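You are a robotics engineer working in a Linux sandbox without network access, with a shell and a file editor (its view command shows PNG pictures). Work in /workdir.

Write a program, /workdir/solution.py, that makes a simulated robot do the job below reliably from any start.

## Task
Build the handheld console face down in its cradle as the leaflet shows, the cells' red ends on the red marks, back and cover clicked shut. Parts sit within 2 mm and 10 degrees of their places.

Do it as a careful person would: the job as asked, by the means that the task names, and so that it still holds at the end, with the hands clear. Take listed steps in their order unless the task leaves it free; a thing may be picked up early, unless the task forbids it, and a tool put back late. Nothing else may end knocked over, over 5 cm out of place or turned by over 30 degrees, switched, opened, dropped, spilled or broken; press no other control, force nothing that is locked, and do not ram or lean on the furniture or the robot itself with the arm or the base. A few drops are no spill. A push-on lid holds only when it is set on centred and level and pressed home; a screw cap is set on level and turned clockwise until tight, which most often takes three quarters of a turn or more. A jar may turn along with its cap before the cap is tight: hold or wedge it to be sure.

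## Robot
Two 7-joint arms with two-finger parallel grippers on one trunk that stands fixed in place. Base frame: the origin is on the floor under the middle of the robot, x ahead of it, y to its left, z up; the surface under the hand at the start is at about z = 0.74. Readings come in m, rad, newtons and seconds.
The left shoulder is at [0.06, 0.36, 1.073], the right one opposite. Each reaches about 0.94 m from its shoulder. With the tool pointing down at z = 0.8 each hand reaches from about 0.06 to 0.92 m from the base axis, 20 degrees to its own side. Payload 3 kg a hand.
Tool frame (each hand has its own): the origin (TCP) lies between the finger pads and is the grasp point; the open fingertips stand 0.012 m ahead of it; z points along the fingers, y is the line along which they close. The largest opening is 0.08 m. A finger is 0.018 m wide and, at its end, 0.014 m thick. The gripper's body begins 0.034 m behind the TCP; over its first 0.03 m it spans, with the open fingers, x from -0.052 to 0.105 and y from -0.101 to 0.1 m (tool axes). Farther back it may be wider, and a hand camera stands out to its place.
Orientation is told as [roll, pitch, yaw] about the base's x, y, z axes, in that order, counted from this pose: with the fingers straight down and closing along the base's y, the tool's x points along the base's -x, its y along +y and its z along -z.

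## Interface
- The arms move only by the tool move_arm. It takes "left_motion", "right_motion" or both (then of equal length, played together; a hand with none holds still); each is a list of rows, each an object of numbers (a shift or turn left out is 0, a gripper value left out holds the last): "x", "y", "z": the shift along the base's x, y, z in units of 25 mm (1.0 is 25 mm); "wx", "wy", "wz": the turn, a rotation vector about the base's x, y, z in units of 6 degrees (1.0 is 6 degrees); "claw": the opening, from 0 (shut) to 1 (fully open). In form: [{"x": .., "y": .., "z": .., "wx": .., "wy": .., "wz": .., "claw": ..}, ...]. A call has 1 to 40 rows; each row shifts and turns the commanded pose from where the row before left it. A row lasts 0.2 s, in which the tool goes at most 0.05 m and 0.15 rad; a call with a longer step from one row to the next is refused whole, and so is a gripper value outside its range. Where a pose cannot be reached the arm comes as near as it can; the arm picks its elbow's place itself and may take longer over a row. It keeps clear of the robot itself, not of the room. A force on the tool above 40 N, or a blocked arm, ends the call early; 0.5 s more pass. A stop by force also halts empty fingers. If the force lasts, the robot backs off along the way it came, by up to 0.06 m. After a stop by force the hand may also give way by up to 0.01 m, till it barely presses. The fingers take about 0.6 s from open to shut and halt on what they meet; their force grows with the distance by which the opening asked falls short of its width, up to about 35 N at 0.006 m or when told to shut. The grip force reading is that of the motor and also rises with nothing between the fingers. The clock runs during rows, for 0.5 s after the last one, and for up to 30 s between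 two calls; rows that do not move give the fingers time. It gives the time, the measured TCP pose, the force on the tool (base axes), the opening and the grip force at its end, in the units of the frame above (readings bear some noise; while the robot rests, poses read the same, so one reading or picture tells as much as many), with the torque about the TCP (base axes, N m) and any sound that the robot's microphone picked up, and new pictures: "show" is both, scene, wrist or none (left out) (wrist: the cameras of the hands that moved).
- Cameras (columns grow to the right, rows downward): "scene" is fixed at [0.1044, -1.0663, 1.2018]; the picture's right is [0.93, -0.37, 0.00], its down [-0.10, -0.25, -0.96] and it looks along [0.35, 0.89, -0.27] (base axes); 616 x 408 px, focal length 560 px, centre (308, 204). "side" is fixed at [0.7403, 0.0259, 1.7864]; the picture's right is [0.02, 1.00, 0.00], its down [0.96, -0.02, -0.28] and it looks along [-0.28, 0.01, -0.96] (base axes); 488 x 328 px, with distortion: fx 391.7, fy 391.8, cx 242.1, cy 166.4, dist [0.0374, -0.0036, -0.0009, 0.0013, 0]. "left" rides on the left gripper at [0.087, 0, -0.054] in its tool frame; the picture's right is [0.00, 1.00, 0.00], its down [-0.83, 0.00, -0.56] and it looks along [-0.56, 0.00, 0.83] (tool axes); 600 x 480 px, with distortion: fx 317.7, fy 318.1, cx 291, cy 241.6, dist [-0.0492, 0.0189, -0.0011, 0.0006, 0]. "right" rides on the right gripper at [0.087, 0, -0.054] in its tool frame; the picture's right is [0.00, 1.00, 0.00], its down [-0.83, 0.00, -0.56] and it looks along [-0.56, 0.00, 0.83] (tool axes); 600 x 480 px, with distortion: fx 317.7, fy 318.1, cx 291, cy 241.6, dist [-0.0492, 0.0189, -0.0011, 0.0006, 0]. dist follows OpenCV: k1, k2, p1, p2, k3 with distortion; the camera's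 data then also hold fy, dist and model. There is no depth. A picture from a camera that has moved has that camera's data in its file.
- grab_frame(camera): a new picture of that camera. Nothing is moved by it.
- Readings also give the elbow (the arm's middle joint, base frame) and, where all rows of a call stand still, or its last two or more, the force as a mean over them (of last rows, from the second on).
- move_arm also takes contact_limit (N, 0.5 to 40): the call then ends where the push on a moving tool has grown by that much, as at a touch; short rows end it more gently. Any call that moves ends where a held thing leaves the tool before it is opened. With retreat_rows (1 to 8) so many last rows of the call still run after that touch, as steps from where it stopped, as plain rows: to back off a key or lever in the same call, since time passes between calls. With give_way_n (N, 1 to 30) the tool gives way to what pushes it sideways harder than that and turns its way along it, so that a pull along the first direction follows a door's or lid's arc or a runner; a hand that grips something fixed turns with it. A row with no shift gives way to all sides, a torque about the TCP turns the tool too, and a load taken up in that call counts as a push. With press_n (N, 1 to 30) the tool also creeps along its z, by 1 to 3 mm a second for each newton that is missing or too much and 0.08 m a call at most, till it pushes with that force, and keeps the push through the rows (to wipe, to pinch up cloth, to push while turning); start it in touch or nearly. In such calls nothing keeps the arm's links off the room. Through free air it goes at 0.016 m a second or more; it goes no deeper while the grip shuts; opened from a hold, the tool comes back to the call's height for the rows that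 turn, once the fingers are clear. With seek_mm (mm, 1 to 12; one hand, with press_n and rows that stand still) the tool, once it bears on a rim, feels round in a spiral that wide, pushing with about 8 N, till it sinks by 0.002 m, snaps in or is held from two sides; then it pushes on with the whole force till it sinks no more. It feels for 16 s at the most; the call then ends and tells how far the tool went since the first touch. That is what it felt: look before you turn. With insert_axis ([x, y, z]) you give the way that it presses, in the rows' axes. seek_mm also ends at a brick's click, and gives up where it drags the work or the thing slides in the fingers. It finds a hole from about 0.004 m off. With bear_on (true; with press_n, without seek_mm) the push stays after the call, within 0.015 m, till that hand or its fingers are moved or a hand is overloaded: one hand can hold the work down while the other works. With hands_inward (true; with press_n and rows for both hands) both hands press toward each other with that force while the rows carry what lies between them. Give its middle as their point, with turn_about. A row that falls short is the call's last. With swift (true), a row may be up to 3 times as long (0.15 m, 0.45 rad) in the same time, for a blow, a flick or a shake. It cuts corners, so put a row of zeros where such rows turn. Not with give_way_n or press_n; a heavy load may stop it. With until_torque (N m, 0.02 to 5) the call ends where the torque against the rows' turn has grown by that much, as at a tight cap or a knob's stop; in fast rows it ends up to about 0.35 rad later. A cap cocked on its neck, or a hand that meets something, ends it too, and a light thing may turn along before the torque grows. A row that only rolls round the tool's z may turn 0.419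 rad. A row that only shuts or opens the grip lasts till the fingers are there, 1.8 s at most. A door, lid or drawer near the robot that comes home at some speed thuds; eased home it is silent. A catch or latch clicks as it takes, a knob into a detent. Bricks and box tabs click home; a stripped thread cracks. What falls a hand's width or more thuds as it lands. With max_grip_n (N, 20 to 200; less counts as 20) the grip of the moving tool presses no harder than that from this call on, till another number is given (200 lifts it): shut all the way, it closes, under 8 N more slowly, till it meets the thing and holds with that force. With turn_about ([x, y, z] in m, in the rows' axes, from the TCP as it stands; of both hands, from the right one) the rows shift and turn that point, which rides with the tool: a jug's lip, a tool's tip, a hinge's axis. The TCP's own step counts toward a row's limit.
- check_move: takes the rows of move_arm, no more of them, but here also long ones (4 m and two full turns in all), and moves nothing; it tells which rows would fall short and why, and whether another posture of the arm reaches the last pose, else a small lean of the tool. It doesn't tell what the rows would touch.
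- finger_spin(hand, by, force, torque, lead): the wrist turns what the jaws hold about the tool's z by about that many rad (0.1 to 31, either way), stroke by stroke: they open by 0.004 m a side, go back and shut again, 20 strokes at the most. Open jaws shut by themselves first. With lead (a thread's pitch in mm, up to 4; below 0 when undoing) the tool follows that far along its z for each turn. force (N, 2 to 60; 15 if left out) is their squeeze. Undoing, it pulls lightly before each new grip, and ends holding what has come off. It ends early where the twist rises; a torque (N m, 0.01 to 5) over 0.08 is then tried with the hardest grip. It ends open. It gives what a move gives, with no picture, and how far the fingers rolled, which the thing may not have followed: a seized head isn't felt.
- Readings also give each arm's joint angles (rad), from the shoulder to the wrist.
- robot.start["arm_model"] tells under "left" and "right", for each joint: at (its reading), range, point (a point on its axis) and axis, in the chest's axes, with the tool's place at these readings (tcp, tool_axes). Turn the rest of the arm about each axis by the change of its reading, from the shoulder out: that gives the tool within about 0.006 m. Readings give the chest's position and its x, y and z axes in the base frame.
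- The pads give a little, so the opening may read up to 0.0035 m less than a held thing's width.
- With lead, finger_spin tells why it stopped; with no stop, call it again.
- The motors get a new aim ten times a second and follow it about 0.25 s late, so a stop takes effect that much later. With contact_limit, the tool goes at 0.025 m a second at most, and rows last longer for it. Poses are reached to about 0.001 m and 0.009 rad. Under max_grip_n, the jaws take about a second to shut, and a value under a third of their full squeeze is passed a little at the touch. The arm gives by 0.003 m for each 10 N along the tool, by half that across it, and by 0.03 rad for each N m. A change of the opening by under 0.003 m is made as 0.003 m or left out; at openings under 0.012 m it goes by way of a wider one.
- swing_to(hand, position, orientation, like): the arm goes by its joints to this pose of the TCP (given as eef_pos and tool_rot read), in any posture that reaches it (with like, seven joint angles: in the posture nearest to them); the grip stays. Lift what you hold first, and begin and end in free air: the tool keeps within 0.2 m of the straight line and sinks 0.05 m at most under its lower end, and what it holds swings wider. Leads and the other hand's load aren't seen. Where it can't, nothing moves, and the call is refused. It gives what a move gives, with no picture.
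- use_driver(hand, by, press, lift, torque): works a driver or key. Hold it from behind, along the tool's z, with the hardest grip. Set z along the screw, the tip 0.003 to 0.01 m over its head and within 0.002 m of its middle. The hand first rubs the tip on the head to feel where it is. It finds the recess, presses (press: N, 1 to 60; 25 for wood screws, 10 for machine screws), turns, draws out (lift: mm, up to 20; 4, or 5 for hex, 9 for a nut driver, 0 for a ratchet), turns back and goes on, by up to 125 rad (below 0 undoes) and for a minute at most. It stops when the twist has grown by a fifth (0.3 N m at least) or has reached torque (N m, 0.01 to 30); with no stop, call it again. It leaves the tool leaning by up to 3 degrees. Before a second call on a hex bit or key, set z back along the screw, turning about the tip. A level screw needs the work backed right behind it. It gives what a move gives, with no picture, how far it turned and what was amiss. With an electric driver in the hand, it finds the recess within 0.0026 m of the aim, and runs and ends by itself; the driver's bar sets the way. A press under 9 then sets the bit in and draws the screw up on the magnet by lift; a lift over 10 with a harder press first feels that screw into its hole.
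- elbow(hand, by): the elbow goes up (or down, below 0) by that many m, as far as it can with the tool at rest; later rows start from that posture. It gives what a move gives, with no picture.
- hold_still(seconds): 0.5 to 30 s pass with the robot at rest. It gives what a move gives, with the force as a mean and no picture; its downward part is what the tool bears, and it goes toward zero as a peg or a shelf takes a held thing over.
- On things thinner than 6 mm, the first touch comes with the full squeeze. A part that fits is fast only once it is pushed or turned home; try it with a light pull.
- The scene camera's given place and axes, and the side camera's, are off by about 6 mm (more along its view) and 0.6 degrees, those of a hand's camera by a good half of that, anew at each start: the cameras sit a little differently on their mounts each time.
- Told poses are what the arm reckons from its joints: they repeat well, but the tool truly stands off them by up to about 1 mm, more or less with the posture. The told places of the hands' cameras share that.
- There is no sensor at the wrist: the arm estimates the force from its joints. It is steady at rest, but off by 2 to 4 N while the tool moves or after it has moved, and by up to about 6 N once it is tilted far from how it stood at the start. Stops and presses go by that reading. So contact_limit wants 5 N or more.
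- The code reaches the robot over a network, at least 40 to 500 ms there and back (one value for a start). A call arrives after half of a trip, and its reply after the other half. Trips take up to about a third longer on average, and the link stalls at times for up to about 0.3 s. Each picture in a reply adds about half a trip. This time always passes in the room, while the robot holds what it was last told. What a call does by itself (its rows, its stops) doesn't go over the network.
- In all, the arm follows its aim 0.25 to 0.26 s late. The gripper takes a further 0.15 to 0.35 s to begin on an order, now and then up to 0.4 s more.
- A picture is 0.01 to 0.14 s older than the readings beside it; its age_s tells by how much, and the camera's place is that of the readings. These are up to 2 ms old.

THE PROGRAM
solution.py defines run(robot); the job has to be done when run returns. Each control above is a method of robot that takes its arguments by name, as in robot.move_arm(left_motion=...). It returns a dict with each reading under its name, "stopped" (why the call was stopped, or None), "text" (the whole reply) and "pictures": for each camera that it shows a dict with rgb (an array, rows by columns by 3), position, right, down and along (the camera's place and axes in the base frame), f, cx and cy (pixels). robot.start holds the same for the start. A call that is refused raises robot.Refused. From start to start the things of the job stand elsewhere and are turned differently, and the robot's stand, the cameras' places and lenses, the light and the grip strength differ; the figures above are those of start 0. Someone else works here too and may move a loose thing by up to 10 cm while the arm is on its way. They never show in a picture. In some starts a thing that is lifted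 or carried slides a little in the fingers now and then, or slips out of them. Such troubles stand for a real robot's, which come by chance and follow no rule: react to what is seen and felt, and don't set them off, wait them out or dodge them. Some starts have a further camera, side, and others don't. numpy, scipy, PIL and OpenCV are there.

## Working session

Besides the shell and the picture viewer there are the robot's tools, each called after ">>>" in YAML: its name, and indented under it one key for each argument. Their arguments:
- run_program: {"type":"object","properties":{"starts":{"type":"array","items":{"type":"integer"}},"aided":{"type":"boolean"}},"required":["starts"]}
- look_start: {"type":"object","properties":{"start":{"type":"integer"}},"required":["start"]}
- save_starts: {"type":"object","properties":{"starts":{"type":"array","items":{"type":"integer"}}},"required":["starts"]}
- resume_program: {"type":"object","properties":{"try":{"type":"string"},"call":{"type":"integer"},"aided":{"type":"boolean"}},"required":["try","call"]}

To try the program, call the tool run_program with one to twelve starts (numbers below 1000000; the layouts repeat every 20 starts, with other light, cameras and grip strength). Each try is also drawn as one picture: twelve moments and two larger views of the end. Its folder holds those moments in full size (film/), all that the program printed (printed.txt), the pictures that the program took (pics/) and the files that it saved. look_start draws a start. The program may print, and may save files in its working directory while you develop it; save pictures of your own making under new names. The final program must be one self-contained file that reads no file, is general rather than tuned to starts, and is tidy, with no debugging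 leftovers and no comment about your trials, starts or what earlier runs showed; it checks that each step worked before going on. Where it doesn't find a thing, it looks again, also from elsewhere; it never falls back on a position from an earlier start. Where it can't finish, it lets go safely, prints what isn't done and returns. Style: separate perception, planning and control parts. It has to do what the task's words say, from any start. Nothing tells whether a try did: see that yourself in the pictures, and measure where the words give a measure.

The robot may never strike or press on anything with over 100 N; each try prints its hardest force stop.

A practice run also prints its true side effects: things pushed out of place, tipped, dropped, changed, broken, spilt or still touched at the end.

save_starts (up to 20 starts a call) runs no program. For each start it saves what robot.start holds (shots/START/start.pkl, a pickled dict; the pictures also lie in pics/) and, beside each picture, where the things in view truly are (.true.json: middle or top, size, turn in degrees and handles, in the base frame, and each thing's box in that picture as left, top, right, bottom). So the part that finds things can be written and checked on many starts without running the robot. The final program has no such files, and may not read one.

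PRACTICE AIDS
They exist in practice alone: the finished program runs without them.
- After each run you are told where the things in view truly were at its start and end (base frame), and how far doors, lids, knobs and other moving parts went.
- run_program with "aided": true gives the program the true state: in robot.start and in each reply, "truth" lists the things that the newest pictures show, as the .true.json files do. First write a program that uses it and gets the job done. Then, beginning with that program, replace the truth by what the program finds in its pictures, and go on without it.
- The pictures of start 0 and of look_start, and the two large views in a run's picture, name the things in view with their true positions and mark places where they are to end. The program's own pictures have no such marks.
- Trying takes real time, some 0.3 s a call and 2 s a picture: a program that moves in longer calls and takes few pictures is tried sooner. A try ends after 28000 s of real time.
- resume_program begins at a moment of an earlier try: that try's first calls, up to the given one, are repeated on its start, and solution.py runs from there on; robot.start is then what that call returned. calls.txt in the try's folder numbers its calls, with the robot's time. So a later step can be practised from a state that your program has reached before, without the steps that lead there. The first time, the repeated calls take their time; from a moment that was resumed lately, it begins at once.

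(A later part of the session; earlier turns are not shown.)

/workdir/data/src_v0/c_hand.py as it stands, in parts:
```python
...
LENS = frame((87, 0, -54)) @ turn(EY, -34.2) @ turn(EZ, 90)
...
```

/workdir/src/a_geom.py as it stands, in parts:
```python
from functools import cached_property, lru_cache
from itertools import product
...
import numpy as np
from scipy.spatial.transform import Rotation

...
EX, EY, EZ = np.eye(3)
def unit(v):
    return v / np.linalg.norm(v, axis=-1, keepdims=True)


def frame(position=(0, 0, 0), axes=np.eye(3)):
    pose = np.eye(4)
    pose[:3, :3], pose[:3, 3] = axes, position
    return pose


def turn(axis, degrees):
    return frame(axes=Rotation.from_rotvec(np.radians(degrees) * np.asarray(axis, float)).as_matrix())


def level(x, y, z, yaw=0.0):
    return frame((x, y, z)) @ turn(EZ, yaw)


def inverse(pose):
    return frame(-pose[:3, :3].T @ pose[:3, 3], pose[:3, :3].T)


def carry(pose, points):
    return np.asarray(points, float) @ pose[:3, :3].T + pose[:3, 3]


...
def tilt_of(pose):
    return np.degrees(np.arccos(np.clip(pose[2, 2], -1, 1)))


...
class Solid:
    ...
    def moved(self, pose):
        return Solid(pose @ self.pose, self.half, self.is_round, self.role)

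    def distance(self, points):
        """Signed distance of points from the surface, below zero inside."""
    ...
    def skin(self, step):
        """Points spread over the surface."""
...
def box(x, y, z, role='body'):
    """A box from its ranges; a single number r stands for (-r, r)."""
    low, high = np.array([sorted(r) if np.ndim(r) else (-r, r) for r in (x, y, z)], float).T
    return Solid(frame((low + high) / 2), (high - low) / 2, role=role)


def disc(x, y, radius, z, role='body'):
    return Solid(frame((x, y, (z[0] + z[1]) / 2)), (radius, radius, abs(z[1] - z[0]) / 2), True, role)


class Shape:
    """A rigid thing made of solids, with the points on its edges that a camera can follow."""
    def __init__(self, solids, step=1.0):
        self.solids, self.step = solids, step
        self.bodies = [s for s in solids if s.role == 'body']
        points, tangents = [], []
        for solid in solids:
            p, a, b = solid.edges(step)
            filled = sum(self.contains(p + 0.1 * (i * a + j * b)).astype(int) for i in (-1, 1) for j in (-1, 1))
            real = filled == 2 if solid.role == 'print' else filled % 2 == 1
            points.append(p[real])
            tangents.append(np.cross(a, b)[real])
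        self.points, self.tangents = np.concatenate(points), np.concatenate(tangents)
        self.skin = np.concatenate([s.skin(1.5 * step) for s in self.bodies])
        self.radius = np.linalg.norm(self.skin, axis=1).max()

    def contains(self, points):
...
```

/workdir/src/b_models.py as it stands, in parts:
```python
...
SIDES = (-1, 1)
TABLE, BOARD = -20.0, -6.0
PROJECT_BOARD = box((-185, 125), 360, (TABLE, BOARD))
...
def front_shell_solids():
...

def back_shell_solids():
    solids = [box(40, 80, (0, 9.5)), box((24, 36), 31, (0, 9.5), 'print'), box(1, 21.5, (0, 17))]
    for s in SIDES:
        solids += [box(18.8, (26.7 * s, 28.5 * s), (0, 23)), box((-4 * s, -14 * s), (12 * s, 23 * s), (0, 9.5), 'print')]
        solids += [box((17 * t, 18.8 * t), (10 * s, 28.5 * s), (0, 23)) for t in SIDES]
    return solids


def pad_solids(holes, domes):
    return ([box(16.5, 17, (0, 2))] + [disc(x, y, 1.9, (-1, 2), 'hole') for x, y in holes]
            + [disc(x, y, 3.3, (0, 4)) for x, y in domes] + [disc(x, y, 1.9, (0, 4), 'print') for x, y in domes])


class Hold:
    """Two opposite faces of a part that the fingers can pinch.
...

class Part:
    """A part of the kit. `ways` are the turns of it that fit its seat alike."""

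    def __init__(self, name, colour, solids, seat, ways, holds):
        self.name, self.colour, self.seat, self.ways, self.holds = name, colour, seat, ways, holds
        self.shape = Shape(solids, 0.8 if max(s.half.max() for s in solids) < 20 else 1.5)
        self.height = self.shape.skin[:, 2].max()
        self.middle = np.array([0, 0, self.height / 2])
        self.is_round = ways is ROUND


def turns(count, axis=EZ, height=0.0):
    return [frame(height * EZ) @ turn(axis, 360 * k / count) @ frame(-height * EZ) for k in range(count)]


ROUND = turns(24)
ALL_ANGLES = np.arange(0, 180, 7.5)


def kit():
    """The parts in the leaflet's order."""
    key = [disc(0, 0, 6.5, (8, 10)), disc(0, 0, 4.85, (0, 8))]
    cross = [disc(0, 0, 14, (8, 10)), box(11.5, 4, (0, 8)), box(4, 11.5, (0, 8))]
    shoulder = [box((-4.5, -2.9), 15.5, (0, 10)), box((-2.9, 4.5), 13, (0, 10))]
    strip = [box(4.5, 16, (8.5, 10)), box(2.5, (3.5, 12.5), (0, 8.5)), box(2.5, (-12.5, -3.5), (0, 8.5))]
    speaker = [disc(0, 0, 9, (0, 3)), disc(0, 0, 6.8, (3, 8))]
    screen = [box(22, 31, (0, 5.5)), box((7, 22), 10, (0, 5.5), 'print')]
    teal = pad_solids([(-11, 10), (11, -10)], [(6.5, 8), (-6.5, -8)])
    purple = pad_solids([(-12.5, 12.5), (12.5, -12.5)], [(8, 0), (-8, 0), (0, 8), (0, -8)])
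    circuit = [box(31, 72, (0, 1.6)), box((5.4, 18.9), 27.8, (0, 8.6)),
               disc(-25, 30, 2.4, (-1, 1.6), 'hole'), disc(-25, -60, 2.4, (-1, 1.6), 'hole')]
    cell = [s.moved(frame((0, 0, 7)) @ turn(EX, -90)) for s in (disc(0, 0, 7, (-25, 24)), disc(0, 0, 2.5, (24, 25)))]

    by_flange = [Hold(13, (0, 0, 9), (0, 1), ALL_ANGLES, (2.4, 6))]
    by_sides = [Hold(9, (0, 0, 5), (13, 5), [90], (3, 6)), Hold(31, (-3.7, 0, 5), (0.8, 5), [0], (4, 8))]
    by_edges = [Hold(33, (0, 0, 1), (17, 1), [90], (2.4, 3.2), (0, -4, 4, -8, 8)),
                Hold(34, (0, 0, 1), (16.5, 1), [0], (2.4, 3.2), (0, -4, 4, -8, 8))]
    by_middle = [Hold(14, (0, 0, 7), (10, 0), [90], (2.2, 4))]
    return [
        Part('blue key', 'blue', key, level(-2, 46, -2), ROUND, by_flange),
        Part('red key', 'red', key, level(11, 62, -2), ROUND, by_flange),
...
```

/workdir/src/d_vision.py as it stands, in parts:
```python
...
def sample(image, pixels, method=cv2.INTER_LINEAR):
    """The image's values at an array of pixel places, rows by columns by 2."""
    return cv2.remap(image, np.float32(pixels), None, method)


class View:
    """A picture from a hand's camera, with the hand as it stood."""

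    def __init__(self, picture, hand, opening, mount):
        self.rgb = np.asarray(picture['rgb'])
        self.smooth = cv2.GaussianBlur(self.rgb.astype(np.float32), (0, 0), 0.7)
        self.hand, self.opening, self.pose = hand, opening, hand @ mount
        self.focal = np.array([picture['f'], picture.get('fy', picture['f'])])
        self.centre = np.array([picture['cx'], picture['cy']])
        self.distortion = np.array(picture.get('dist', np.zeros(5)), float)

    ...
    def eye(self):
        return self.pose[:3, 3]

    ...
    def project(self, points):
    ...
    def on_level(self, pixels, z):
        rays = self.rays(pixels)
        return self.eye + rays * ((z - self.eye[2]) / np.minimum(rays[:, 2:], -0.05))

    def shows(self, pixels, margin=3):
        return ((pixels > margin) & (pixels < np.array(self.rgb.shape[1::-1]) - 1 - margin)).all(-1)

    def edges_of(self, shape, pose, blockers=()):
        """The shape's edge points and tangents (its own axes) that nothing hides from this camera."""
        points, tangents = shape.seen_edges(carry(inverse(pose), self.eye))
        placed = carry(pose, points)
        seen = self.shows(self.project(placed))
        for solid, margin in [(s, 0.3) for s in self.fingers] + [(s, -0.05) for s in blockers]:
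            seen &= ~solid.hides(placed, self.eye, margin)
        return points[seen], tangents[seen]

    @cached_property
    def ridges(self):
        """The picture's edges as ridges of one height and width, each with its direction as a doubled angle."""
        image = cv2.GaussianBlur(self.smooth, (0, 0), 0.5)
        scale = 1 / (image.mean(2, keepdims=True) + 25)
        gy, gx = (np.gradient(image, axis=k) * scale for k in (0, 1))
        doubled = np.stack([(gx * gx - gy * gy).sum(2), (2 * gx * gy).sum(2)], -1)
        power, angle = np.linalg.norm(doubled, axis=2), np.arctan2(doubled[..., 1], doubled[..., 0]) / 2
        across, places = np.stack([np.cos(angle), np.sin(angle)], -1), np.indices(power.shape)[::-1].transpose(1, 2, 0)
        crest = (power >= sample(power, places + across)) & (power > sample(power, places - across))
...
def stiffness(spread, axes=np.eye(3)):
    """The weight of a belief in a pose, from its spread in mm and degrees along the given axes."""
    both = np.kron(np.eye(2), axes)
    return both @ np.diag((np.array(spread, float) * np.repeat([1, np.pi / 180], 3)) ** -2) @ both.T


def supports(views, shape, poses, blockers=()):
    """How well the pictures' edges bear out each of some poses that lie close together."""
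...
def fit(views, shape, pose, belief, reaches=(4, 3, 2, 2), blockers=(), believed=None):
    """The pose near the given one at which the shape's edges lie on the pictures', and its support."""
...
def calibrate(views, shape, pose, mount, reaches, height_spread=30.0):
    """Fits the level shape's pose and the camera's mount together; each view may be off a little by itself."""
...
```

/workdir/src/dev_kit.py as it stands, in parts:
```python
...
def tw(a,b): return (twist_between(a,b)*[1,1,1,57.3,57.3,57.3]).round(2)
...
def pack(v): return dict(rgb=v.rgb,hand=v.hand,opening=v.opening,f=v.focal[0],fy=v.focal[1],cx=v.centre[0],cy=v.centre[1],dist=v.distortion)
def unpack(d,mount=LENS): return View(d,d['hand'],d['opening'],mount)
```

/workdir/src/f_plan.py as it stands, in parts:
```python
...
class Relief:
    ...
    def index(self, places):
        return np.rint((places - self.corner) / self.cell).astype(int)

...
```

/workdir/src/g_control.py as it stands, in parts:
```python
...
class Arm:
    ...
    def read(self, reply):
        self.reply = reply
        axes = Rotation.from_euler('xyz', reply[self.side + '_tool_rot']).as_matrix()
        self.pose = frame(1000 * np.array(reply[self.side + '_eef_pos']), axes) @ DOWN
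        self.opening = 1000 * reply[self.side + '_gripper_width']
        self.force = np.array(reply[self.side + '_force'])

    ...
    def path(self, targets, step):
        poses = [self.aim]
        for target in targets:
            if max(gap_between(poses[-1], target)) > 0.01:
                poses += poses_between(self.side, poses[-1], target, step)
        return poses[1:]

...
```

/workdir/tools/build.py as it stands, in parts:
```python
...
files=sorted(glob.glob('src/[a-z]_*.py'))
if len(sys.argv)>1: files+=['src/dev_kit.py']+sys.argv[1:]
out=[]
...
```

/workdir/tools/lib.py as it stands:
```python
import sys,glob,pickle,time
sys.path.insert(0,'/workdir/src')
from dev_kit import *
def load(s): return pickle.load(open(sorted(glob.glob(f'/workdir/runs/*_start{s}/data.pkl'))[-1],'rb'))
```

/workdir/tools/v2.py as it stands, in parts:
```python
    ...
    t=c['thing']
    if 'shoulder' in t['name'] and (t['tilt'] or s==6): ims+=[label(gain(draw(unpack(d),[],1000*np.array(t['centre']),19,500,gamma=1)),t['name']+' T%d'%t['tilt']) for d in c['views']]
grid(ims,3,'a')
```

```bash
cd /workdir
cat > tools/c1.py <<'E'
from lib import *
ST=[6,18,21,22,23,27,28,29,31,32,33,34,35,37]
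W=900; im=np.full((W,2*W,3),255,np.uint8)
col={'mat':(200,160,100),'table':(90,130,0),'round':(255,0,255),'cross':(0,0,0),'shoulder':(60,60,60),'loud':(100,100,100),'start':(0,200,255),'screen':(0,120,255),'rubber':(255,0,100),'circuit':(0,200,0),'back':(0,200,200),'cell c':(0,150,150),'pen':(0,0,255)}
for s in ST:
    D=load(s); S=D['S']; ref={}
    for side in('left','right'):
        v=unpack(D['cal'][side][0]); P=carry(S,[(x,y,-6) for x in(-70,70) for y in range(-100,101,10)]); u=v.project(P); u=u[v.shows(u)]
        ref[side]=np.median(sample(v.smooth,u[None])[0],0)
    print(s,ref['left'].round(),ref['right'].round())
    def put(c,key,side,rel):
        c=(c+2)/ref[side]; a=np.log(c[:,0]/c[:,1]); b=np.log(c[:,2]/c[:,1]); l=np.log(c.mean(1))
        for x,y,z in zip(a,b,l):
            cv2.circle(im,(int(W/2+x*220),int(W*.35-y*220)),1,col[key],-1); cv2.circle(im,(int(W*1.5+(x-y)*400),int(W*.25-z*250)),1,col[key],-1)
    rng=np.random.default_rng(0)
    for c in D['close']:
        t=c['thing']; key=[k for k in col if t['name'].startswith(k)][0]
        for d in c['views']:
            v=unpack(d); P=1000*np.array(t['centre']); r=300*min(t['size'][:2]) if key!='back' else 30
            u=v.project(P+rng.uniform(-r,r,(6,3))*[.7,.7,0]+[0,0,200*t['size'][2]]); put(sample(v.smooth,u[None])[0],key,d['side'],0)
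            a=rng.uniform(0,7,6); Q=P+(700*t['size'][0]+8)*np.c_[np.cos(a),np.sin(a),0*a]; q=Q-S[:3,3]
            on=(q[:,0]>-175)&(q[:,0]<115)&(abs(q[:,1])<350); off=((q[:,0]<-205)&(q[:,0]>-240))|(abs(q[:,1])>380)
            if t['size'][0]<0.04:
              for m,k,z in((on,'mat',754),(off,'table',740)):
                if m.any(): Q[:,2]=z; put(sample(v.smooth,v.project(Q[m])[None])[0],k,d['side'],0)
for k in np.arange(-2,2.1,0.5):
    cv2.line(im,(int(W/2+k*220),0),(int(W/2+k*220),W),(220,220,220)); cv2.line(im,(0,int(W*.35-k*220)),(W,int(W*.35-k*220)),(220,220,220))
    cv2.line(im,(W,int(W*.25-k*250)),(2*W,int(W*.25-k*250)),(220,220,220)); 
    if abs(k)<1.1: cv2.line(im,(int(W*1.5+k*400),0),(int(W*1.5+k*400),W),(220,220,220))
for i,k in enumerate(col): cv2.putText(im,k,(10,600+20*i),0,0.6,col[k],2)
cv2.imwrite('/workdir/view/a.png',im)
E
python3 tools/c1.py
```

```text
6 [100. 119. 132.] [129. 155. 175.]Traceback (most recent call last):
  File "/workdir/tools/c1.py", line 17, in <module>
    t=c['thing']; key=[k for k in col if t['name'].startswith(k)][0]
                      ~~~~~~~~~~~~~~~~~~~~~~~~~~~~~~~~~~~~~~~~~~~^^^
IndexError: list index out of range
```

View /workdir/view/a.png

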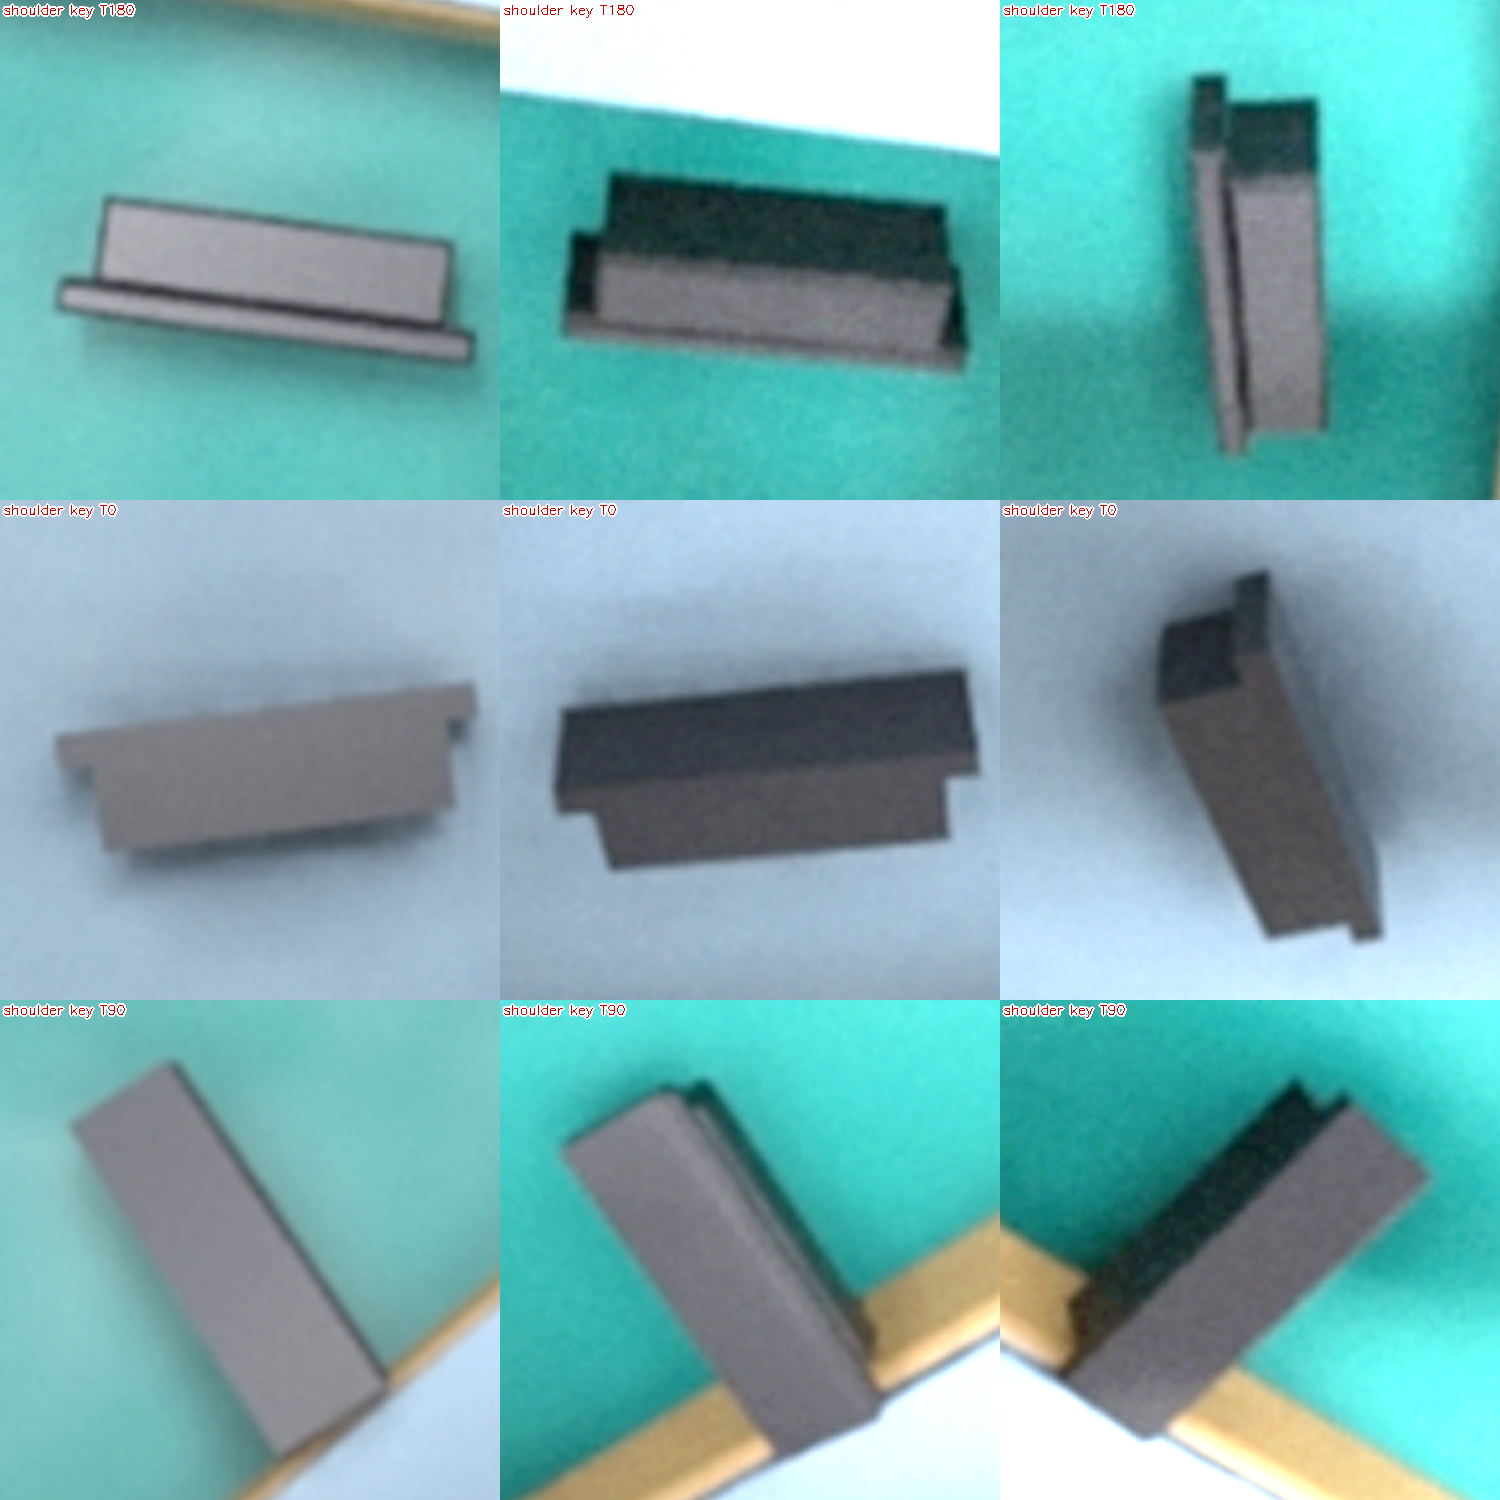

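```bash
cd /workdir; cat > tools/lib.py <<'E'
import sys,glob,pickle,time
sys.path.insert(0,'/workdir/src')
from dev_kit import *
ST=[6,18,21,22,23,27,28,29,31,32,33,34,35,37]
KINDS=('round key','cross key','shoulder key','start key strip','loudspeaker','screen module','rubber pad','circuit board','back shell','penlight cell','cell cover')
def load(s):
    D=pickle.load(open(sorted(glob.glob(f'/workdir/runs/*_start{s}/data.pkl'))[-1],'rb'))
    D['close']=[c for c in D['close'] if c['thing']['name'] in KINDS]
    return D
E
python3 tools/c1.py && echo ok
```

```text
6 [100. 119. 132.] [129. 155. 175.]
18 [102. 125. 145.] [136. 161. 182.]
21 [112. 128. 137.] [118. 147. 167.]
22 [111. 129. 136.] [105. 119. 128.]
23 [100. 114. 123.] [127. 152. 169.]
27 [128. 154. 164.] [119. 139. 148.]
28 [109. 126. 141.] [114. 140. 159.]
29 [120. 148. 168.] [146. 179. 210.]
31 [ 95. 115. 134.] [107. 131. 154.]
32 [113. 136. 148.] [ 98. 122. 138.]
33 [103. 123. 139.] [111. 133. 147.]
34 [110. 123. 131.] [134. 152. 164.]
35 [ 85. 103. 119.] [120. 142. 155.]
37 [ 82. 100. 119.] [136. 162. 188.]
ok
```

View /workdir/view/a.png

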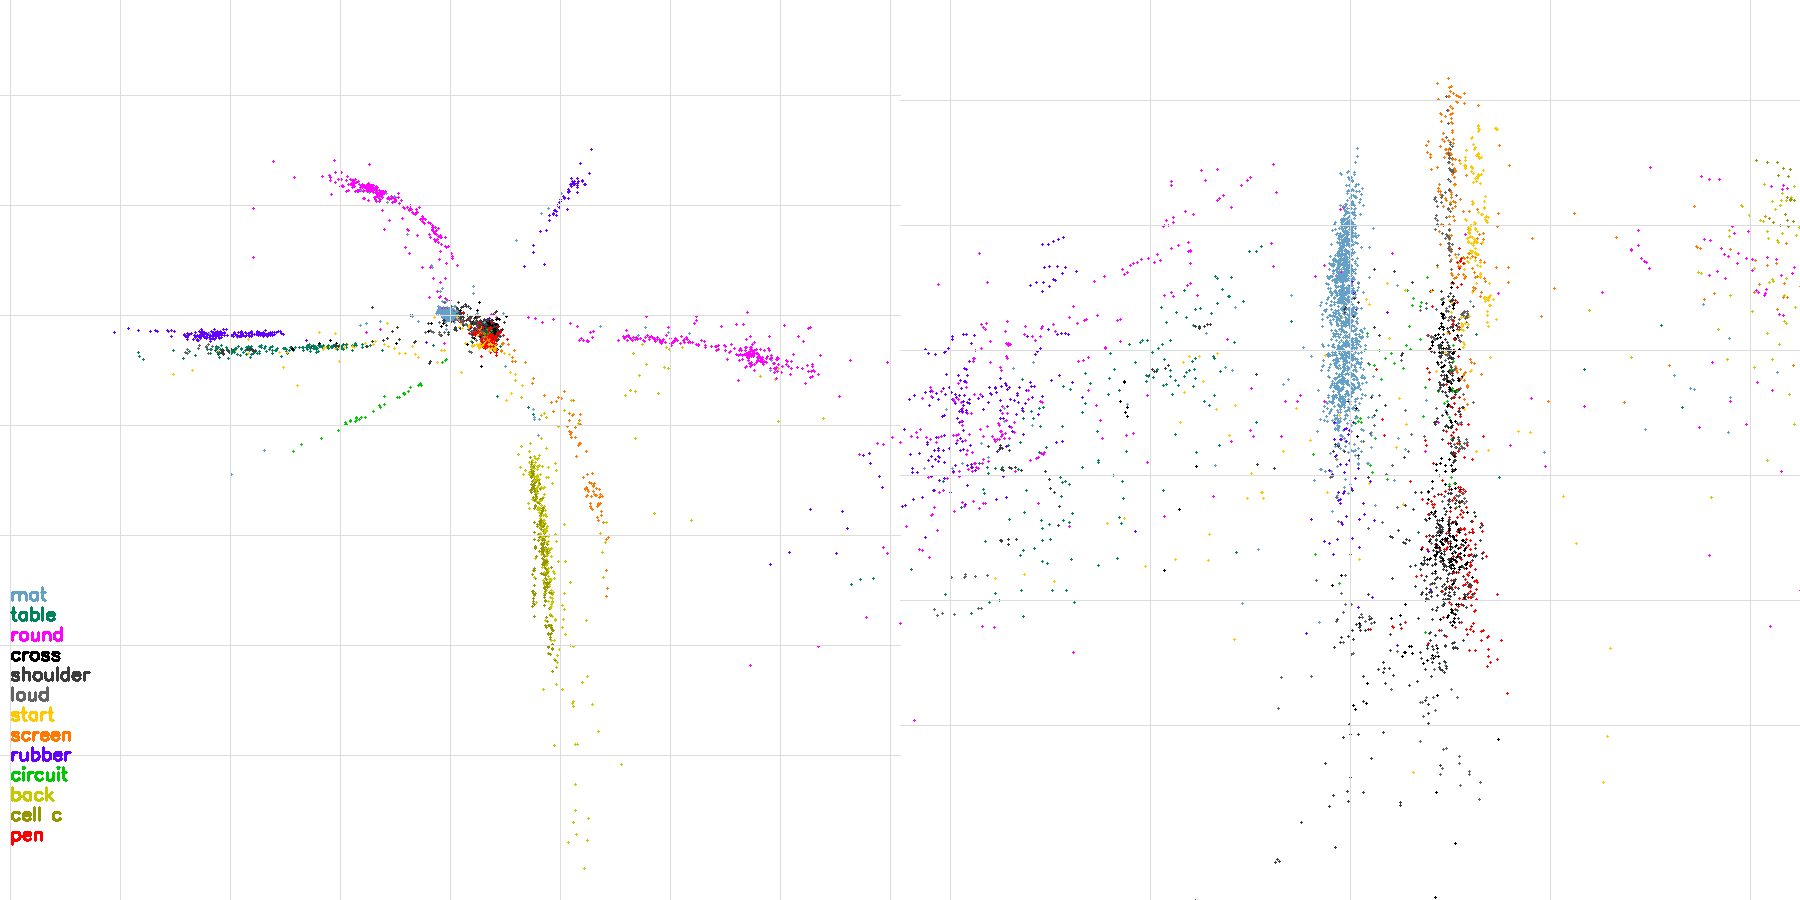

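```bash
cd /workdir; python3 - <<'E'
import re
p='src/b_models.py'; t=open(p).read()
a=t.index('class Part:'); 
t=t[:a]+'''class Part:
    """A part of the kit. `ways` are the turns of it that look and fit alike; `colours` has the main one first."""

    def __init__(self, name, colours, solids, seat, ways, holds):
        self.name, self.colours, self.seat, self.ways, self.holds = name, colours.split(), seat, ways, holds
        self.shape = Shape(solids, 0.8 if max(s.half.max() for s in solids) < 20 else 1.5)
        low, high = self.shape.hull.min(0), self.shape.hull.max(0)
        self.size = np.r_[high[:2] - low[:2], high[2]]
        self.middle = self.size[2] / 2 * EZ

    def upright(self, pose):
        """The same lie of the part, told in the way that leans least."""
        return max((pose @ way for way in self.ways), key=lambda p: round(p[2, 2], 6))


def turns(count, axis=EZ, height=0.0):
    return np.array([frame(height * EZ) @ turn(axis, 360 * k / count) @ frame(-height * EZ) for k in range(count)])


ROUND = turns(24)
ALL_ANGLES = np.arange(0, 180, 7.5)


def kit():
    """The parts in the leaflet's order. The small ones are drawn without the chamfer at their foot."""
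    key = [disc(0, 0, 6.5, (8, 10)), disc(0, 0, 4.85, (0.5, 8))]
    cross = [disc(0, 0, 14, (8, 10)), box(11.5, 4, (0.5, 8)), box(4, 11.5, (0.5, 8))]
    shoulder = [box((-4.5, -1.5), 15.5, (0.2, 10)), box((-1.5, 4.5), 13, (0.2, 10)),
                box((-2, -1), 13, (-5, -0.2), 'print').moved(turn(EX, 180))]
    strip = [box(4.5, 16, (8.5, 10)), box(2.5, (3.5, 12.5), (0.5, 8.5)), box(2.5, (-12.5, -3.5), (0.5, 8.5))]
    speaker = [disc(0, 0, 9, (0.3, 3)), disc(0, 0, 6.8, (3, 8))]
    screen = [box(22, 31, (0.5, 5.5)), box((7, 22), 10, (0, 5.5), 'print')]
    teal = pad_solids([(-11, 10), (11, -10)], [(6.5, 8), (-6.5, -8)])
    purple = pad_solids([(-12.5, 12.5), (12.5, -12.5)], [(8, 0), (-8, 0), (0, 8), (0, -8)])
    circuit = [box(31, 72, (0, 1.6)), box((5.4, 18.9), 27.8, (0, 8.6)),
               disc(-25, 30, 2.4, (-1, 1.6), 'hole'), disc(-25, -60, 2.4, (-1, 1.6), 'hole')]
    cell = [s.moved(frame((0, 0, 7)) @ turn(EX, -90))
            for s in (disc(0, 0, 7, (-25, 24)), disc(0, 0, 2.5, (24, 25)), disc(0, 0, 7, (-25, 12), 'print'))]

    by_flange = [Hold(13, (0, 0, 9), (0, 1), ALL_ANGLES, (2.4, 6))]
    by_sides = [Hold(9, (0, 0, 5), (13, 5), [90], (3, 6)), Hold(31, (-3, 0, 5), (1.5, 5), [0], (4, 8))]
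    by_edges = [Hold(33, (0, 0, 1), (17, 1), [90], (2.4, 3.2), (0, -4, 4, -8, 8)),
                Hold(34, (0, 0, 1), (16.5, 1), [0], (2.4, 3.2), (0, -4, 4, -8, 8))]
    by_middle = [Hold(14, (0, 0, 7), (10, 0), [90], (2.2, 4))]
    return [
        Part('blue key', 'blue', key, level(-2, 46, -2), ROUND, by_flange),
        Part('red key', 'red', key, level(11, 62, -2), ROUND, by_flange),
        Part('cross key', 'black grey', cross, level(4, -54, -2), turns(4),
             [Hold(28, (0, 0, 9), (0, 1), ALL_ANGLES, (2.4, 6))]),
        Part('left shoulder key', 'black grey', shoulder, level(38.5, 54, 2.5), turns(1), by_sides),
        Part('right shoulder key', 'black grey', shoulder, level(38.5, -54, 2.5), turns(1), by_sides),
        Part('start key strip', 'white grey', strip, level(-27, 0, -2.5), turns(2),
             [Hold(9, (0, 0, 9.25), (16, 0.75), [90], (2.4, 6)), Hold(32, (0, 0, 9.25), (4.5, 0.75), [0], (2.4, 6), (0, -5, 5))]),
        Part('loudspeaker', 'black grey white', speaker, level(-24.5, 55, 2.5), ROUND,
             [Hold(13.6, (0, 0, 5.5), (0, 2.5), ALL_ANGLES, (2.4, 4.2)), Hold(18, (0, 0, 1.5), (0, 1.5), ALL_ANGLES, (2.4, 8))]),
        Part('screen', 'grey white orange tan', screen, level(8, 0, 2.5), turns(1),
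             [Hold(62, (0, 0, 2.75), (22, 2.75), [0], (2.6, 4.5), (0, -4.5, 4.5)),
              Hold(44, (0, 0, 2.75), (31, 2.75), [90], (2.6, 4.5))]),
        Part('teal pad', 'teal', teal, level(4.5, 54, 8.2), turns(2), by_edges),
        Part('purple pad', 'purple', purple, level(4, -54, 8.2), turns(2), by_edges),
        Part('circuit board', 'green', circuit, level(0, 0, 13.5), turns(1),
             [Hold(13.5, (12.15, 0, 5.1), (27.8, 3.5), [90], (4, 6)), Hold(55.6, (12.15, 0, 5.1), (6.75, 3.5), [0], (4, 6))]),
        Part('back shell', 'yellow orange', back_shell_solids(), level(0, 0, 13.5), turns(1),
             [Hold(57, (0, 0, 16), (18, 7), [0], (8, 11))]),
        Part('near cell', 'black grey red', cell, level(-9, 0, 23), turns(72, EY, 7), by_middle),
        Part('far cell', 'black grey red', cell, level(9, 0, 23, 180), turns(72, EY, 7), by_middle),
        Part('cover', 'yellow orange', [box(22, 32, (0, 18))], level(0, 0, 23), turns(2),
             [Hold(44, (0, 0, 9), (32, 9), [90], (9, 12)), Hold(64, (0, 0, 9), (22, 9), [0], (9, 12))])]
'''
t=t.replace('''def back_shell_solids''','''FRONT_SHELL = Shape(front_shell_solids(), 1.5)


def back_shell_solids''')
open(p,'w').write(t)
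p='src/a_geom.py'; t=open(p).read()
t=t.replace("from scipy.spatial.transform","from scipy.spatial import ConvexHull\nfrom scipy.spatial.transform")
t=t.replace('''        self.skin = np.concatenate([s.skin(1.5 * step) for s in self.bodies])
        self.radius = np.linalg.norm(self.skin, axis=1).max()
''','''        self.skin = np.concatenate([s.skin(2 * step) for s in self.bodies])
        self.hull = self.skin[ConvexHull(self.skin).vertices]
        self.radius = np.linalg.norm(self.hull - (self.hull.min(0) + self.hull.max(0)) / 2, axis=1).max()
''')
open(p,'w').write(t)
p='src/d_vision.py'; t=open(p).read()
t=t.replace('''    def __init__(self, picture, hand, opening, mount):
        self.rgb = np.asarray(picture['rgb'])''','''    def __init__(self, picture, hand, opening, mount, mat_colour):
        self.rgb, self.mat_colour = np.asarray(picture['rgb']), mat_colour''')
t=t.replace('''class View:''','''# The rays on which materials lie in log(R/G), log(B/G), with the board's mat as the origin.
PALETTE = dict(mat=[(-0.05, 0), (0.01, 0)], table=[(-0.25, -0.1), (-0.5, -0.14), (-2.5, -0.19)],
               grey=[(0.13, -0.06), (0.2, -0.13)], teal=[(-0.65, -0.07), (-2.5, -0.05)],
               blue=[(-0.02, 0.3), (-0.2, 0.5), (-1, 0.8)], purple=[(0.36, 0.25), (0.9, 1.1)],
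               red=[(0.6, -0.1), (2.5, -0.35)], yellow=[(0.37, -0.68), (0.55, -2.5)], tan=[(0.33, -0.3), (0.44, -0.52)],
               orange=[(0.56, -0.45), (0.8, -1.4)], green=[(-0.08, -0.27), (-1.3, -0.9)])
COLOURS = list(PALETTE) + ['black', 'white']


@lru_cache(maxsize=None)
def palette_chart():
    """The nearest material for each chroma, in steps of 0.01 from -2.5."""
    chart = np.zeros((len(PALETTE), 501, 501), np.uint8)
    for layer, ray in zip(chart, PALETTE.values()):
        cv2.polylines(layer, [np.int32(np.rint(np.array(ray) * 100 + 250))], False, 1)
    return np.argmin([cv2.distanceTransform(1 - layer, cv2.DIST_L2, 5) for layer in chart], 0).astype(np.uint8)


class View:''')
t=t.replace('''    @cached_property
    def ridges''','''    def covered(self, solids, margin=2):
        """The pixels on which these solids lie."""
        mask = np.zeros(self.rgb.shape[:2], np.uint8)
        for solid in solids:
            points = solid.skin(solid.half.max() / 6)
            points = points[(points - self.eye) @ self.pose[:3, 2] > 10]
            if len(points):
                cv2.fillConvexPoly(mask, cv2.convexHull(np.int32(np.rint(self.project(points)))), 1)
        return cv2.dilate(mask, np.ones((2 * margin + 1,) * 2)) > 0

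    @cached_property
    def labels(self):
        """Each pixel's place in COLOURS. Black and white are told by the light on the bench round about."""
        image = (cv2.GaussianBlur(self.smooth, (0, 0), 0.7) + 2) / self.mat_colour
        a, b = (np.clip(np.rint(np.log(image[..., k] / image[..., 1]) * 100 + 250), 0, 500).astype(int) for k in (0, 2))
        labels = palette_chart()[b, a]
        mat, table, grey = (labels == COLOURS.index(name) for name in ('mat', 'table', 'grey'))
        light, bench = image[..., 1] / np.where(table, 0.7, 1).astype(np.float32), np.float32(mat | table)
        shade = light / (cv2.blur(light * bench, (75, 75)) + 0.01) * (cv2.blur(bench, (75, 75)) + 0.01)
        labels[(mat | table) & (shade < 0.5) | grey & (shade < 0.72)] = COLOURS.index('black')
        labels[grey & (shade > 1.02)] = COLOURS.index('white')
        return labels

    def coloured(self, colours):
        return np.isin(self.labels, [COLOURS.index(name) for name in colours])

    @cached_property
    def ridges''')
open(p,'w').write(t)
p='src/dev_kit.py'; t=open(p).read()
t=t.replace("def unpack(d,mount=LENS): return View(d,d['hand'],d['opening'],mount)","def unpack(d,mount=LENS,mat=None): return View(d,d['hand'],d['opening'],mount,mat)")
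t+='''
TINT=dict(mat=(200,170,140),table=(90,130,0),grey=(128,128,128),teal=(255,255,0),blue=(255,0,0),purple=(200,0,160),red=(0,0,255),yellow=(0,220,240),tan=(110,160,200),orange=(0,120,255),green=(0,255,0),black=(0,0,0),white=(255,255,255))
def tinted(v):
    import copy; w=copy.copy(v); w.rgb=np.array([TINT[c][::-1] for c in COLOURS],np.uint8)[v.labels]; return w
'''
open(p,'w').write(t)
E
cat > src/e_find.py <<'E'
from d_vision import *

# ======================================================================
# Perception: finding the shell and the loose parts.
# ======================================================================


def yellowness(view):
    return (view.smooth[..., 0] - view.smooth[..., 2]) / (view.smooth.sum(2) + 20)


def spot_shell(view, height):
    """The rough pose of the front shell: a yellow frame round a window, with no yellow next to it. Else None."""
    cell, low = 2.0, np.array([250.0, -400, height + 6])
    places = low + cell * np.stack(np.mgrid[0:350, 0:400, 0:1], -1)[:, :, 0]
    plan = np.float32(sample(yellowness(view), view.project(places)) > 0.13)
    offsets = cell * np.stack(np.mgrid[-55:56, -55:56, 0:1], -1)[:, :, 0]
    found = []
    for yaw in range(-30, 31, 2):
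        x, y, _ = np.moveaxis(carry(turn(EZ, -yaw), offsets), -1, 0)
        outside, window = np.maximum(abs(x) - 40, abs(y) - 80), (abs(x - 8) < 20) & (abs(y) < 29)
        zones = (((outside < 0) & ~window, 1), (window, -0.5), ((outside > 0) & (outside < 20), -1))
        scores = cv2.filter2D(plan, -1, np.float32(sum(sign * zone / zone.sum() for zone, sign in zones)))
        best = np.unravel_index(scores.argmax(), scores.shape)
        found.append((scores[best], level(*places[best][:2], height, yaw)))
    score, pose = max(found, key=lambda f: f[0])
    return pose if score > 0.55 else None


def mat_colour(view, shell):
    """The colour of the board's mat round the shell, as this camera sees it."""
    pixels = view.project(carry(shell, [(x, y, BOARD) for x in (-80, -65, 65, 80) for y in range(-100, 101, 5)]))
    return np.median(sample(view.smooth, pixels[view.shows(pixels)][None])[0], 0)


def calibrate_roughly(views, shell, mount):
    """Draws the shell's pose and the camera's mount in from afar, by the yellow outline and the window alone."""
    outline = Shape(FRONT_SHELL.solids[:3] + [box(40, (77.5 * s, 80 * s), (0, 13.5)) for s in SIDES], 2)
    plain = [copy(view) for view in views]
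    for view in plain:
        view.smooth = np.repeat(100 + 200 * yellowness(view)[..., None], 3, 2)
    return calibrate(plain, outline, shell, mount, (20, 20, 16, 12, 8, 6, 4))


class Spot:
    """A patch in a picture that has a part's colours, and by how much its looks speak against that part."""

    def __init__(self, view, part, outline, mask, shell, hidden):
        self.outline = outline[:, 0].astype(float)
        middle = view.on_level(self.outline.mean(0), shell[2, 3])[0]
        on_board = PROJECT_BOARD.distance(carry(inverse(shell), middle) * (1, 1, 0) + BOARD * EZ) < 1
        top = shell[2, 3] + (BOARD if on_board else TABLE) + 0.7 * part.size[2]
        (x, y), sides, yaw = cv2.minAreaRect(np.float32(view.on_level(self.outline, top)[:, :2]))
        self.middle, self.sides = np.array([x, y, top]), np.array(sides) + 0.01
        self.solid = box(sides[0] / 2, sides[1] / 2, (-part.size[2], 0.3 * part.size[2] + 6)).moved(level(x, y, top, yaw))
        patch = cv2.drawContours(np.zeros(mask.shape, np.uint8), [outline], 0, 1, -1) > 0
        self.cut = hidden[cv2.dilate(np.uint8(patch), np.ones((5, 5))) > 0].any()
        shares = [view.coloured([name])[patch].mean() for name in (part.colours[0], 'white')]
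        wanted = np.sort(part.size)[1:]
        ratios = np.log(np.sort(self.sides) / wanted)
        self.doubt = (abs(ratios) * np.where(ratios < 0, (0.6, 1.0), (0.8, 1.5))).sum() + 0.3 * self.cut
        self.doubt += 0.5 * max(0, 0.3 - shares[0]) / 0.3 + ('white' not in part.colours) * shares[1]
        self.doubt += PROJECT_BOARD.distance(carry(inverse(shell), self.middle)) / 300


def spots_of(view, part, shell, screens):
    """The patches on the bench that could be the part, the likeliest first; the screens' pixels are left out."""
    hidden = view.covered(screens) | view.covered(view.fingers, 6)
    hidden[[0, -1]] = hidden[:, [0, -1]] = True
    mask = cv2.morphologyEx(np.uint8(view.coloured(part.colours) & ~hidden), cv2.MORPH_CLOSE, np.ones((2, 2)), anchor=(0, 0))
    scale = view.focal[0] / (view.eye[2] - shell[2, 3])
    mask = cv2.morphologyEx(mask, cv2.MORPH_OPEN, cv2.getStructuringElement(cv2.MORPH_ELLIPSE, (5 if scale > 1.6 else 3,) * 2))
    outlines = cv2.findContours(mask, cv2.RETR_EXTERNAL, cv2.CHAIN_APPROX_SIMPLE)[0]
    least = 0.15 * np.prod(np.sort(part.size)[1:]) * scale ** 2
    spots = [Spot(view, part, outline, mask, shell, hidden) for outline in outlines if cv2.contourArea(outline) > least]
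    return sorted(spots, key=lambda spot: spot.doubt)


def tangent_planes(view, outline):
    """Planes through the camera that touch an outline from all sides, as outward normals and offsets."""
    rays = view.rays(outline) @ view.pose[:3, :3]
    angles = np.arange(24) * np.pi / 12
    across = np.c_[np.cos(angles), np.sin(angles)]
    reach = (across @ (rays[:, :2] / rays[:, 2:]).T).max(1) + 0.3 / view.focal[0]
    normals = unit(np.c_[across, -reach]) @ view.pose[:3, :3].T
    return normals, normals @ view.eye


def poses_within(part, normals, offsets, middle):
    """Unlike poses in which the part touches the planes from inside, each with its misfit, the best first."""
    hull, radius = part.shape.hull - part.middle, part.shape.radius
    axes = np.concatenate([turns(24)[:, :3, :3], Rotation.random(250, random_state=0).as_matrix()])
    middles = np.tile(middle, (len(axes), 1))
    for scale in (0.4, 0.3, 0.2, 0.15, 0.1, 0.07, 0.05, 0.04, 0.04, 0.04):
        arms = hull[(normals @ axes @ hull.T).argmax(2)] @ axes.transpose(0, 2, 1)
        misses = offsets - ((arms + middles[:, None]) * normals).sum(2)
        rows = np.concatenate([0 * arms + normals, np.cross(arms, normals) / radius], 2)
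        weighed = rows.transpose(0, 2, 1) / (1 + (misses[:, None] / (scale * radius + 0.4)) ** 2)
        change = np.linalg.solve(weighed @ rows + 0.1 * np.eye(6), weighed @ misses[..., None])[..., 0]
        middles, axes = middles + change[:, :3], Rotation.from_rotvec(change[:, 3:] / radius).as_matrix() @ axes
    misfits = np.log(1 + (misses / (0.04 * radius + 0.4)) ** 2).mean(1)
    found, left = [], np.argsort(misfits)
    while len(left) and len(found) < 10:
        found.append((frame(middles[left[0]], axes[left[0]]) @ frame(-part.middle), misfits[left[0]]))
        likeness = np.einsum('nij,wij->nw', axes[left], axes[left[0]] @ part.ways[:, :3, :3]).max(1)
        left = left[likeness < 1 + 2 * np.cos(np.radians(20))]
    return found


def evidence(views, part, pose, blockers):
    """The length of the part's edges that the pictures bear out, less a share of all its length, per mm of its radius."""
    total = 0.0
    for view in views:
        points, tangents = view.edges_of(part.shape, pose, blockers)
        if len(points):
            points, tangents = carry(pose, points), tangents @ pose[:3, :3].T
            lengths = np.linalg.norm(np.cross(tangents, unit(points - view.eye)), axis=1) * part.shape.step
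            total += lengths @ (view.support(points[None], tangents[None])[0] - 0.25)
    return total / part.shape.radius / len(views)


def locate(views, outlines, part, middle, blockers):
    """The poses that fit the part's outlines and edges in the views, as (worth, support, pose), the best first."""
    normals, offsets = (np.concatenate(x) for x in zip(*map(tangent_planes, views, outlines)))
    guesses = poses_within(part, normals, offsets, middle)
    found = []
    for pose, misfit in guesses:
        if misfit < guesses[0][1] + 0.5:
            pose, support = fit(views, part.shape, pose, stiffness((2, 2, 2, 6, 6, 6)), (5, 4, 3, 2, 2, 2), blockers)
            pose = part.upright(pose)
            found.append((evidence(views, part, pose, blockers) - misfit + 0.1 * (tilt_of(pose) < 45), support, pose))
    return sorted(found, key=lambda f: -f[0])
E
sed -i 's/^from functools import cached_property/from copy import copy\nfrom functools import cached_property/' src/a_geom.py
cat > tools/k1.py <<'E'
from lib import *
C={}
for s in ST:
    D=load(s); t0=time.time()
    S0=spot_shell(unpack(D['over'][0]),760); out=f'{s} {tw(D["S"],S0)[[0,1,5]]}'
    for side in('right','left'):
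        V=[unpack(d) for d in D['cal'][side]]
        S,m=calibrate_roughly(V,S0,LENS); S,m=calibrate(V,FRONT_SHELL,S,m,(4,3,3,2,2,2))
        C[s,side]=(S,m,mat_colour(V[0],S)); out+=f' | {tw(D["S"],S)[[0,1,2,5]]} {supports(V,FRONT_SHELL,[S])[0]:.2f} {tw(LENS,m)[:3].round(1)}'
    print(out,'%.1fs'%(time.time()-t0))
pickle.dump(C,open('/workdir/data/cal.pkl','wb'))
E
python3 tools/k1.py
```

```text
6 [-1.  5.  0.] | [-0.37  0.9  -0.57 -0.02] 0.42 [ 2.6 -0.2  1.8] | [-0.71  0.97 -0.36  0.34] 0.38 [-1.7  0.7  0.1] 3.7s
18 [-1. -1.  0.] | [ 0.57 -0.2  -0.3   0.01] 0.46 [ 2.2  1.1 -2.2] | [-0.04 -0.19  0.64  0.05] 0.51 [ 2.1 -3.6 -1.8] 3.7s
21 [-3.  1.  0.] | [ 0.25  0.44  0.5  -0.02] 0.53 [-0.2 -0.2 -1.7] | [-0.23  0.07  0.19 -0.15] 0.51 [-3.3  2.4  7.7] 3.6s
22 [-9.  1.  0.] | [-6.3   1.77 -3.15 -5.91] 0.20 [ 0.5 12.7  1.3] | [-7.47  1.03  0.11 -0.57] 0.11 [ 1.2 -1.7  1.5] 3.6s
23 [-1. -3.  0.] | [ 0.36 -0.47  0.18 -0.11] 0.47 [ 3.3  1.  -5.9] | [-0.61 -0.54  0.33 -0.08] 0.54 [-3.   0.4 -3.8] 3.5s
27 [1. 3. 0.] | [ 0.86 -0.1  -0.58  0.03] 0.39 [ 5.4 -2.6 -2.3] | [ 0.07  0.21 -0.08  0.07] 0.51 [-1.  -1.  -4.3] 3.4s
28 [ 3. -1.  0.] | [-0.18 -0.22  0.01 -0.19] 0.35 [ 3.5  0.6 -2.5] | [-0.09  0.33 -0.29  0.11] 0.50 [ 1.4 -2.6 -1.3] 3.1s
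29 [-1.  3.  0.] | [-0.32  0.52 -0.23  0.05] 0.46 [-1.7  0.6  5.3] | [-0.18  0.12  0.18  0.04] 0.44 [-1.1 -0.8  1.2] 3.0s
31 [-1.  1.  0.] | [-0.16  0.27  0.22  0.11] 0.49 [-0.7 -3.3  1.8] | [ 0.42 -0.27 -0.85 -0.11] 0.44 [-3.9 -2.1  0.6] 3.1s
32 [-3. -1.  0.] | [-0.04  0.31  0.33 -0.11] 0.52 [ 2.2 -0.9 -2.4] | [ 0.09  0.47  0.14 -0.15] 0.49 [-0.6 -0.2  0.1] 3.1s
33 [-11.  -5.   0.] | [-9.71 -2.53 -3.41 -1.73] 0.07 [0.5 1.2 2.1] | [-8.72 -3.35  0.68 -3.23] 0.09 [ 0.1 10.4 -2.7] 3.1s
34 [-7.  3.  0.] | [-2.9   2.93 -2.58 -0.14] 0.22 [ 3.3 -2.4  4. ] | [-4.52  1.12  1.5   2.87] 0.12 [-5.3 -3.5 -2.6] 3.1s
35 [-3. -3.  0.] | [-0.69 -1.35  1.16  0.49] 0.33 [-1.4  0.3 -4.5] | [-1.   -0.97  0.57 -0.63] 0.31 [-0.1  1.8  0.5] 3.0s
37 [-1. -1.  0.] | [-0.15  0.26 -0.35 -0.07] 0.49 [2.2 1.9 0.3] | [-0.3   0.66 -0.51  0.2 ] 0.51 [ 0.1  1.7 -2.9] 3.0s
```

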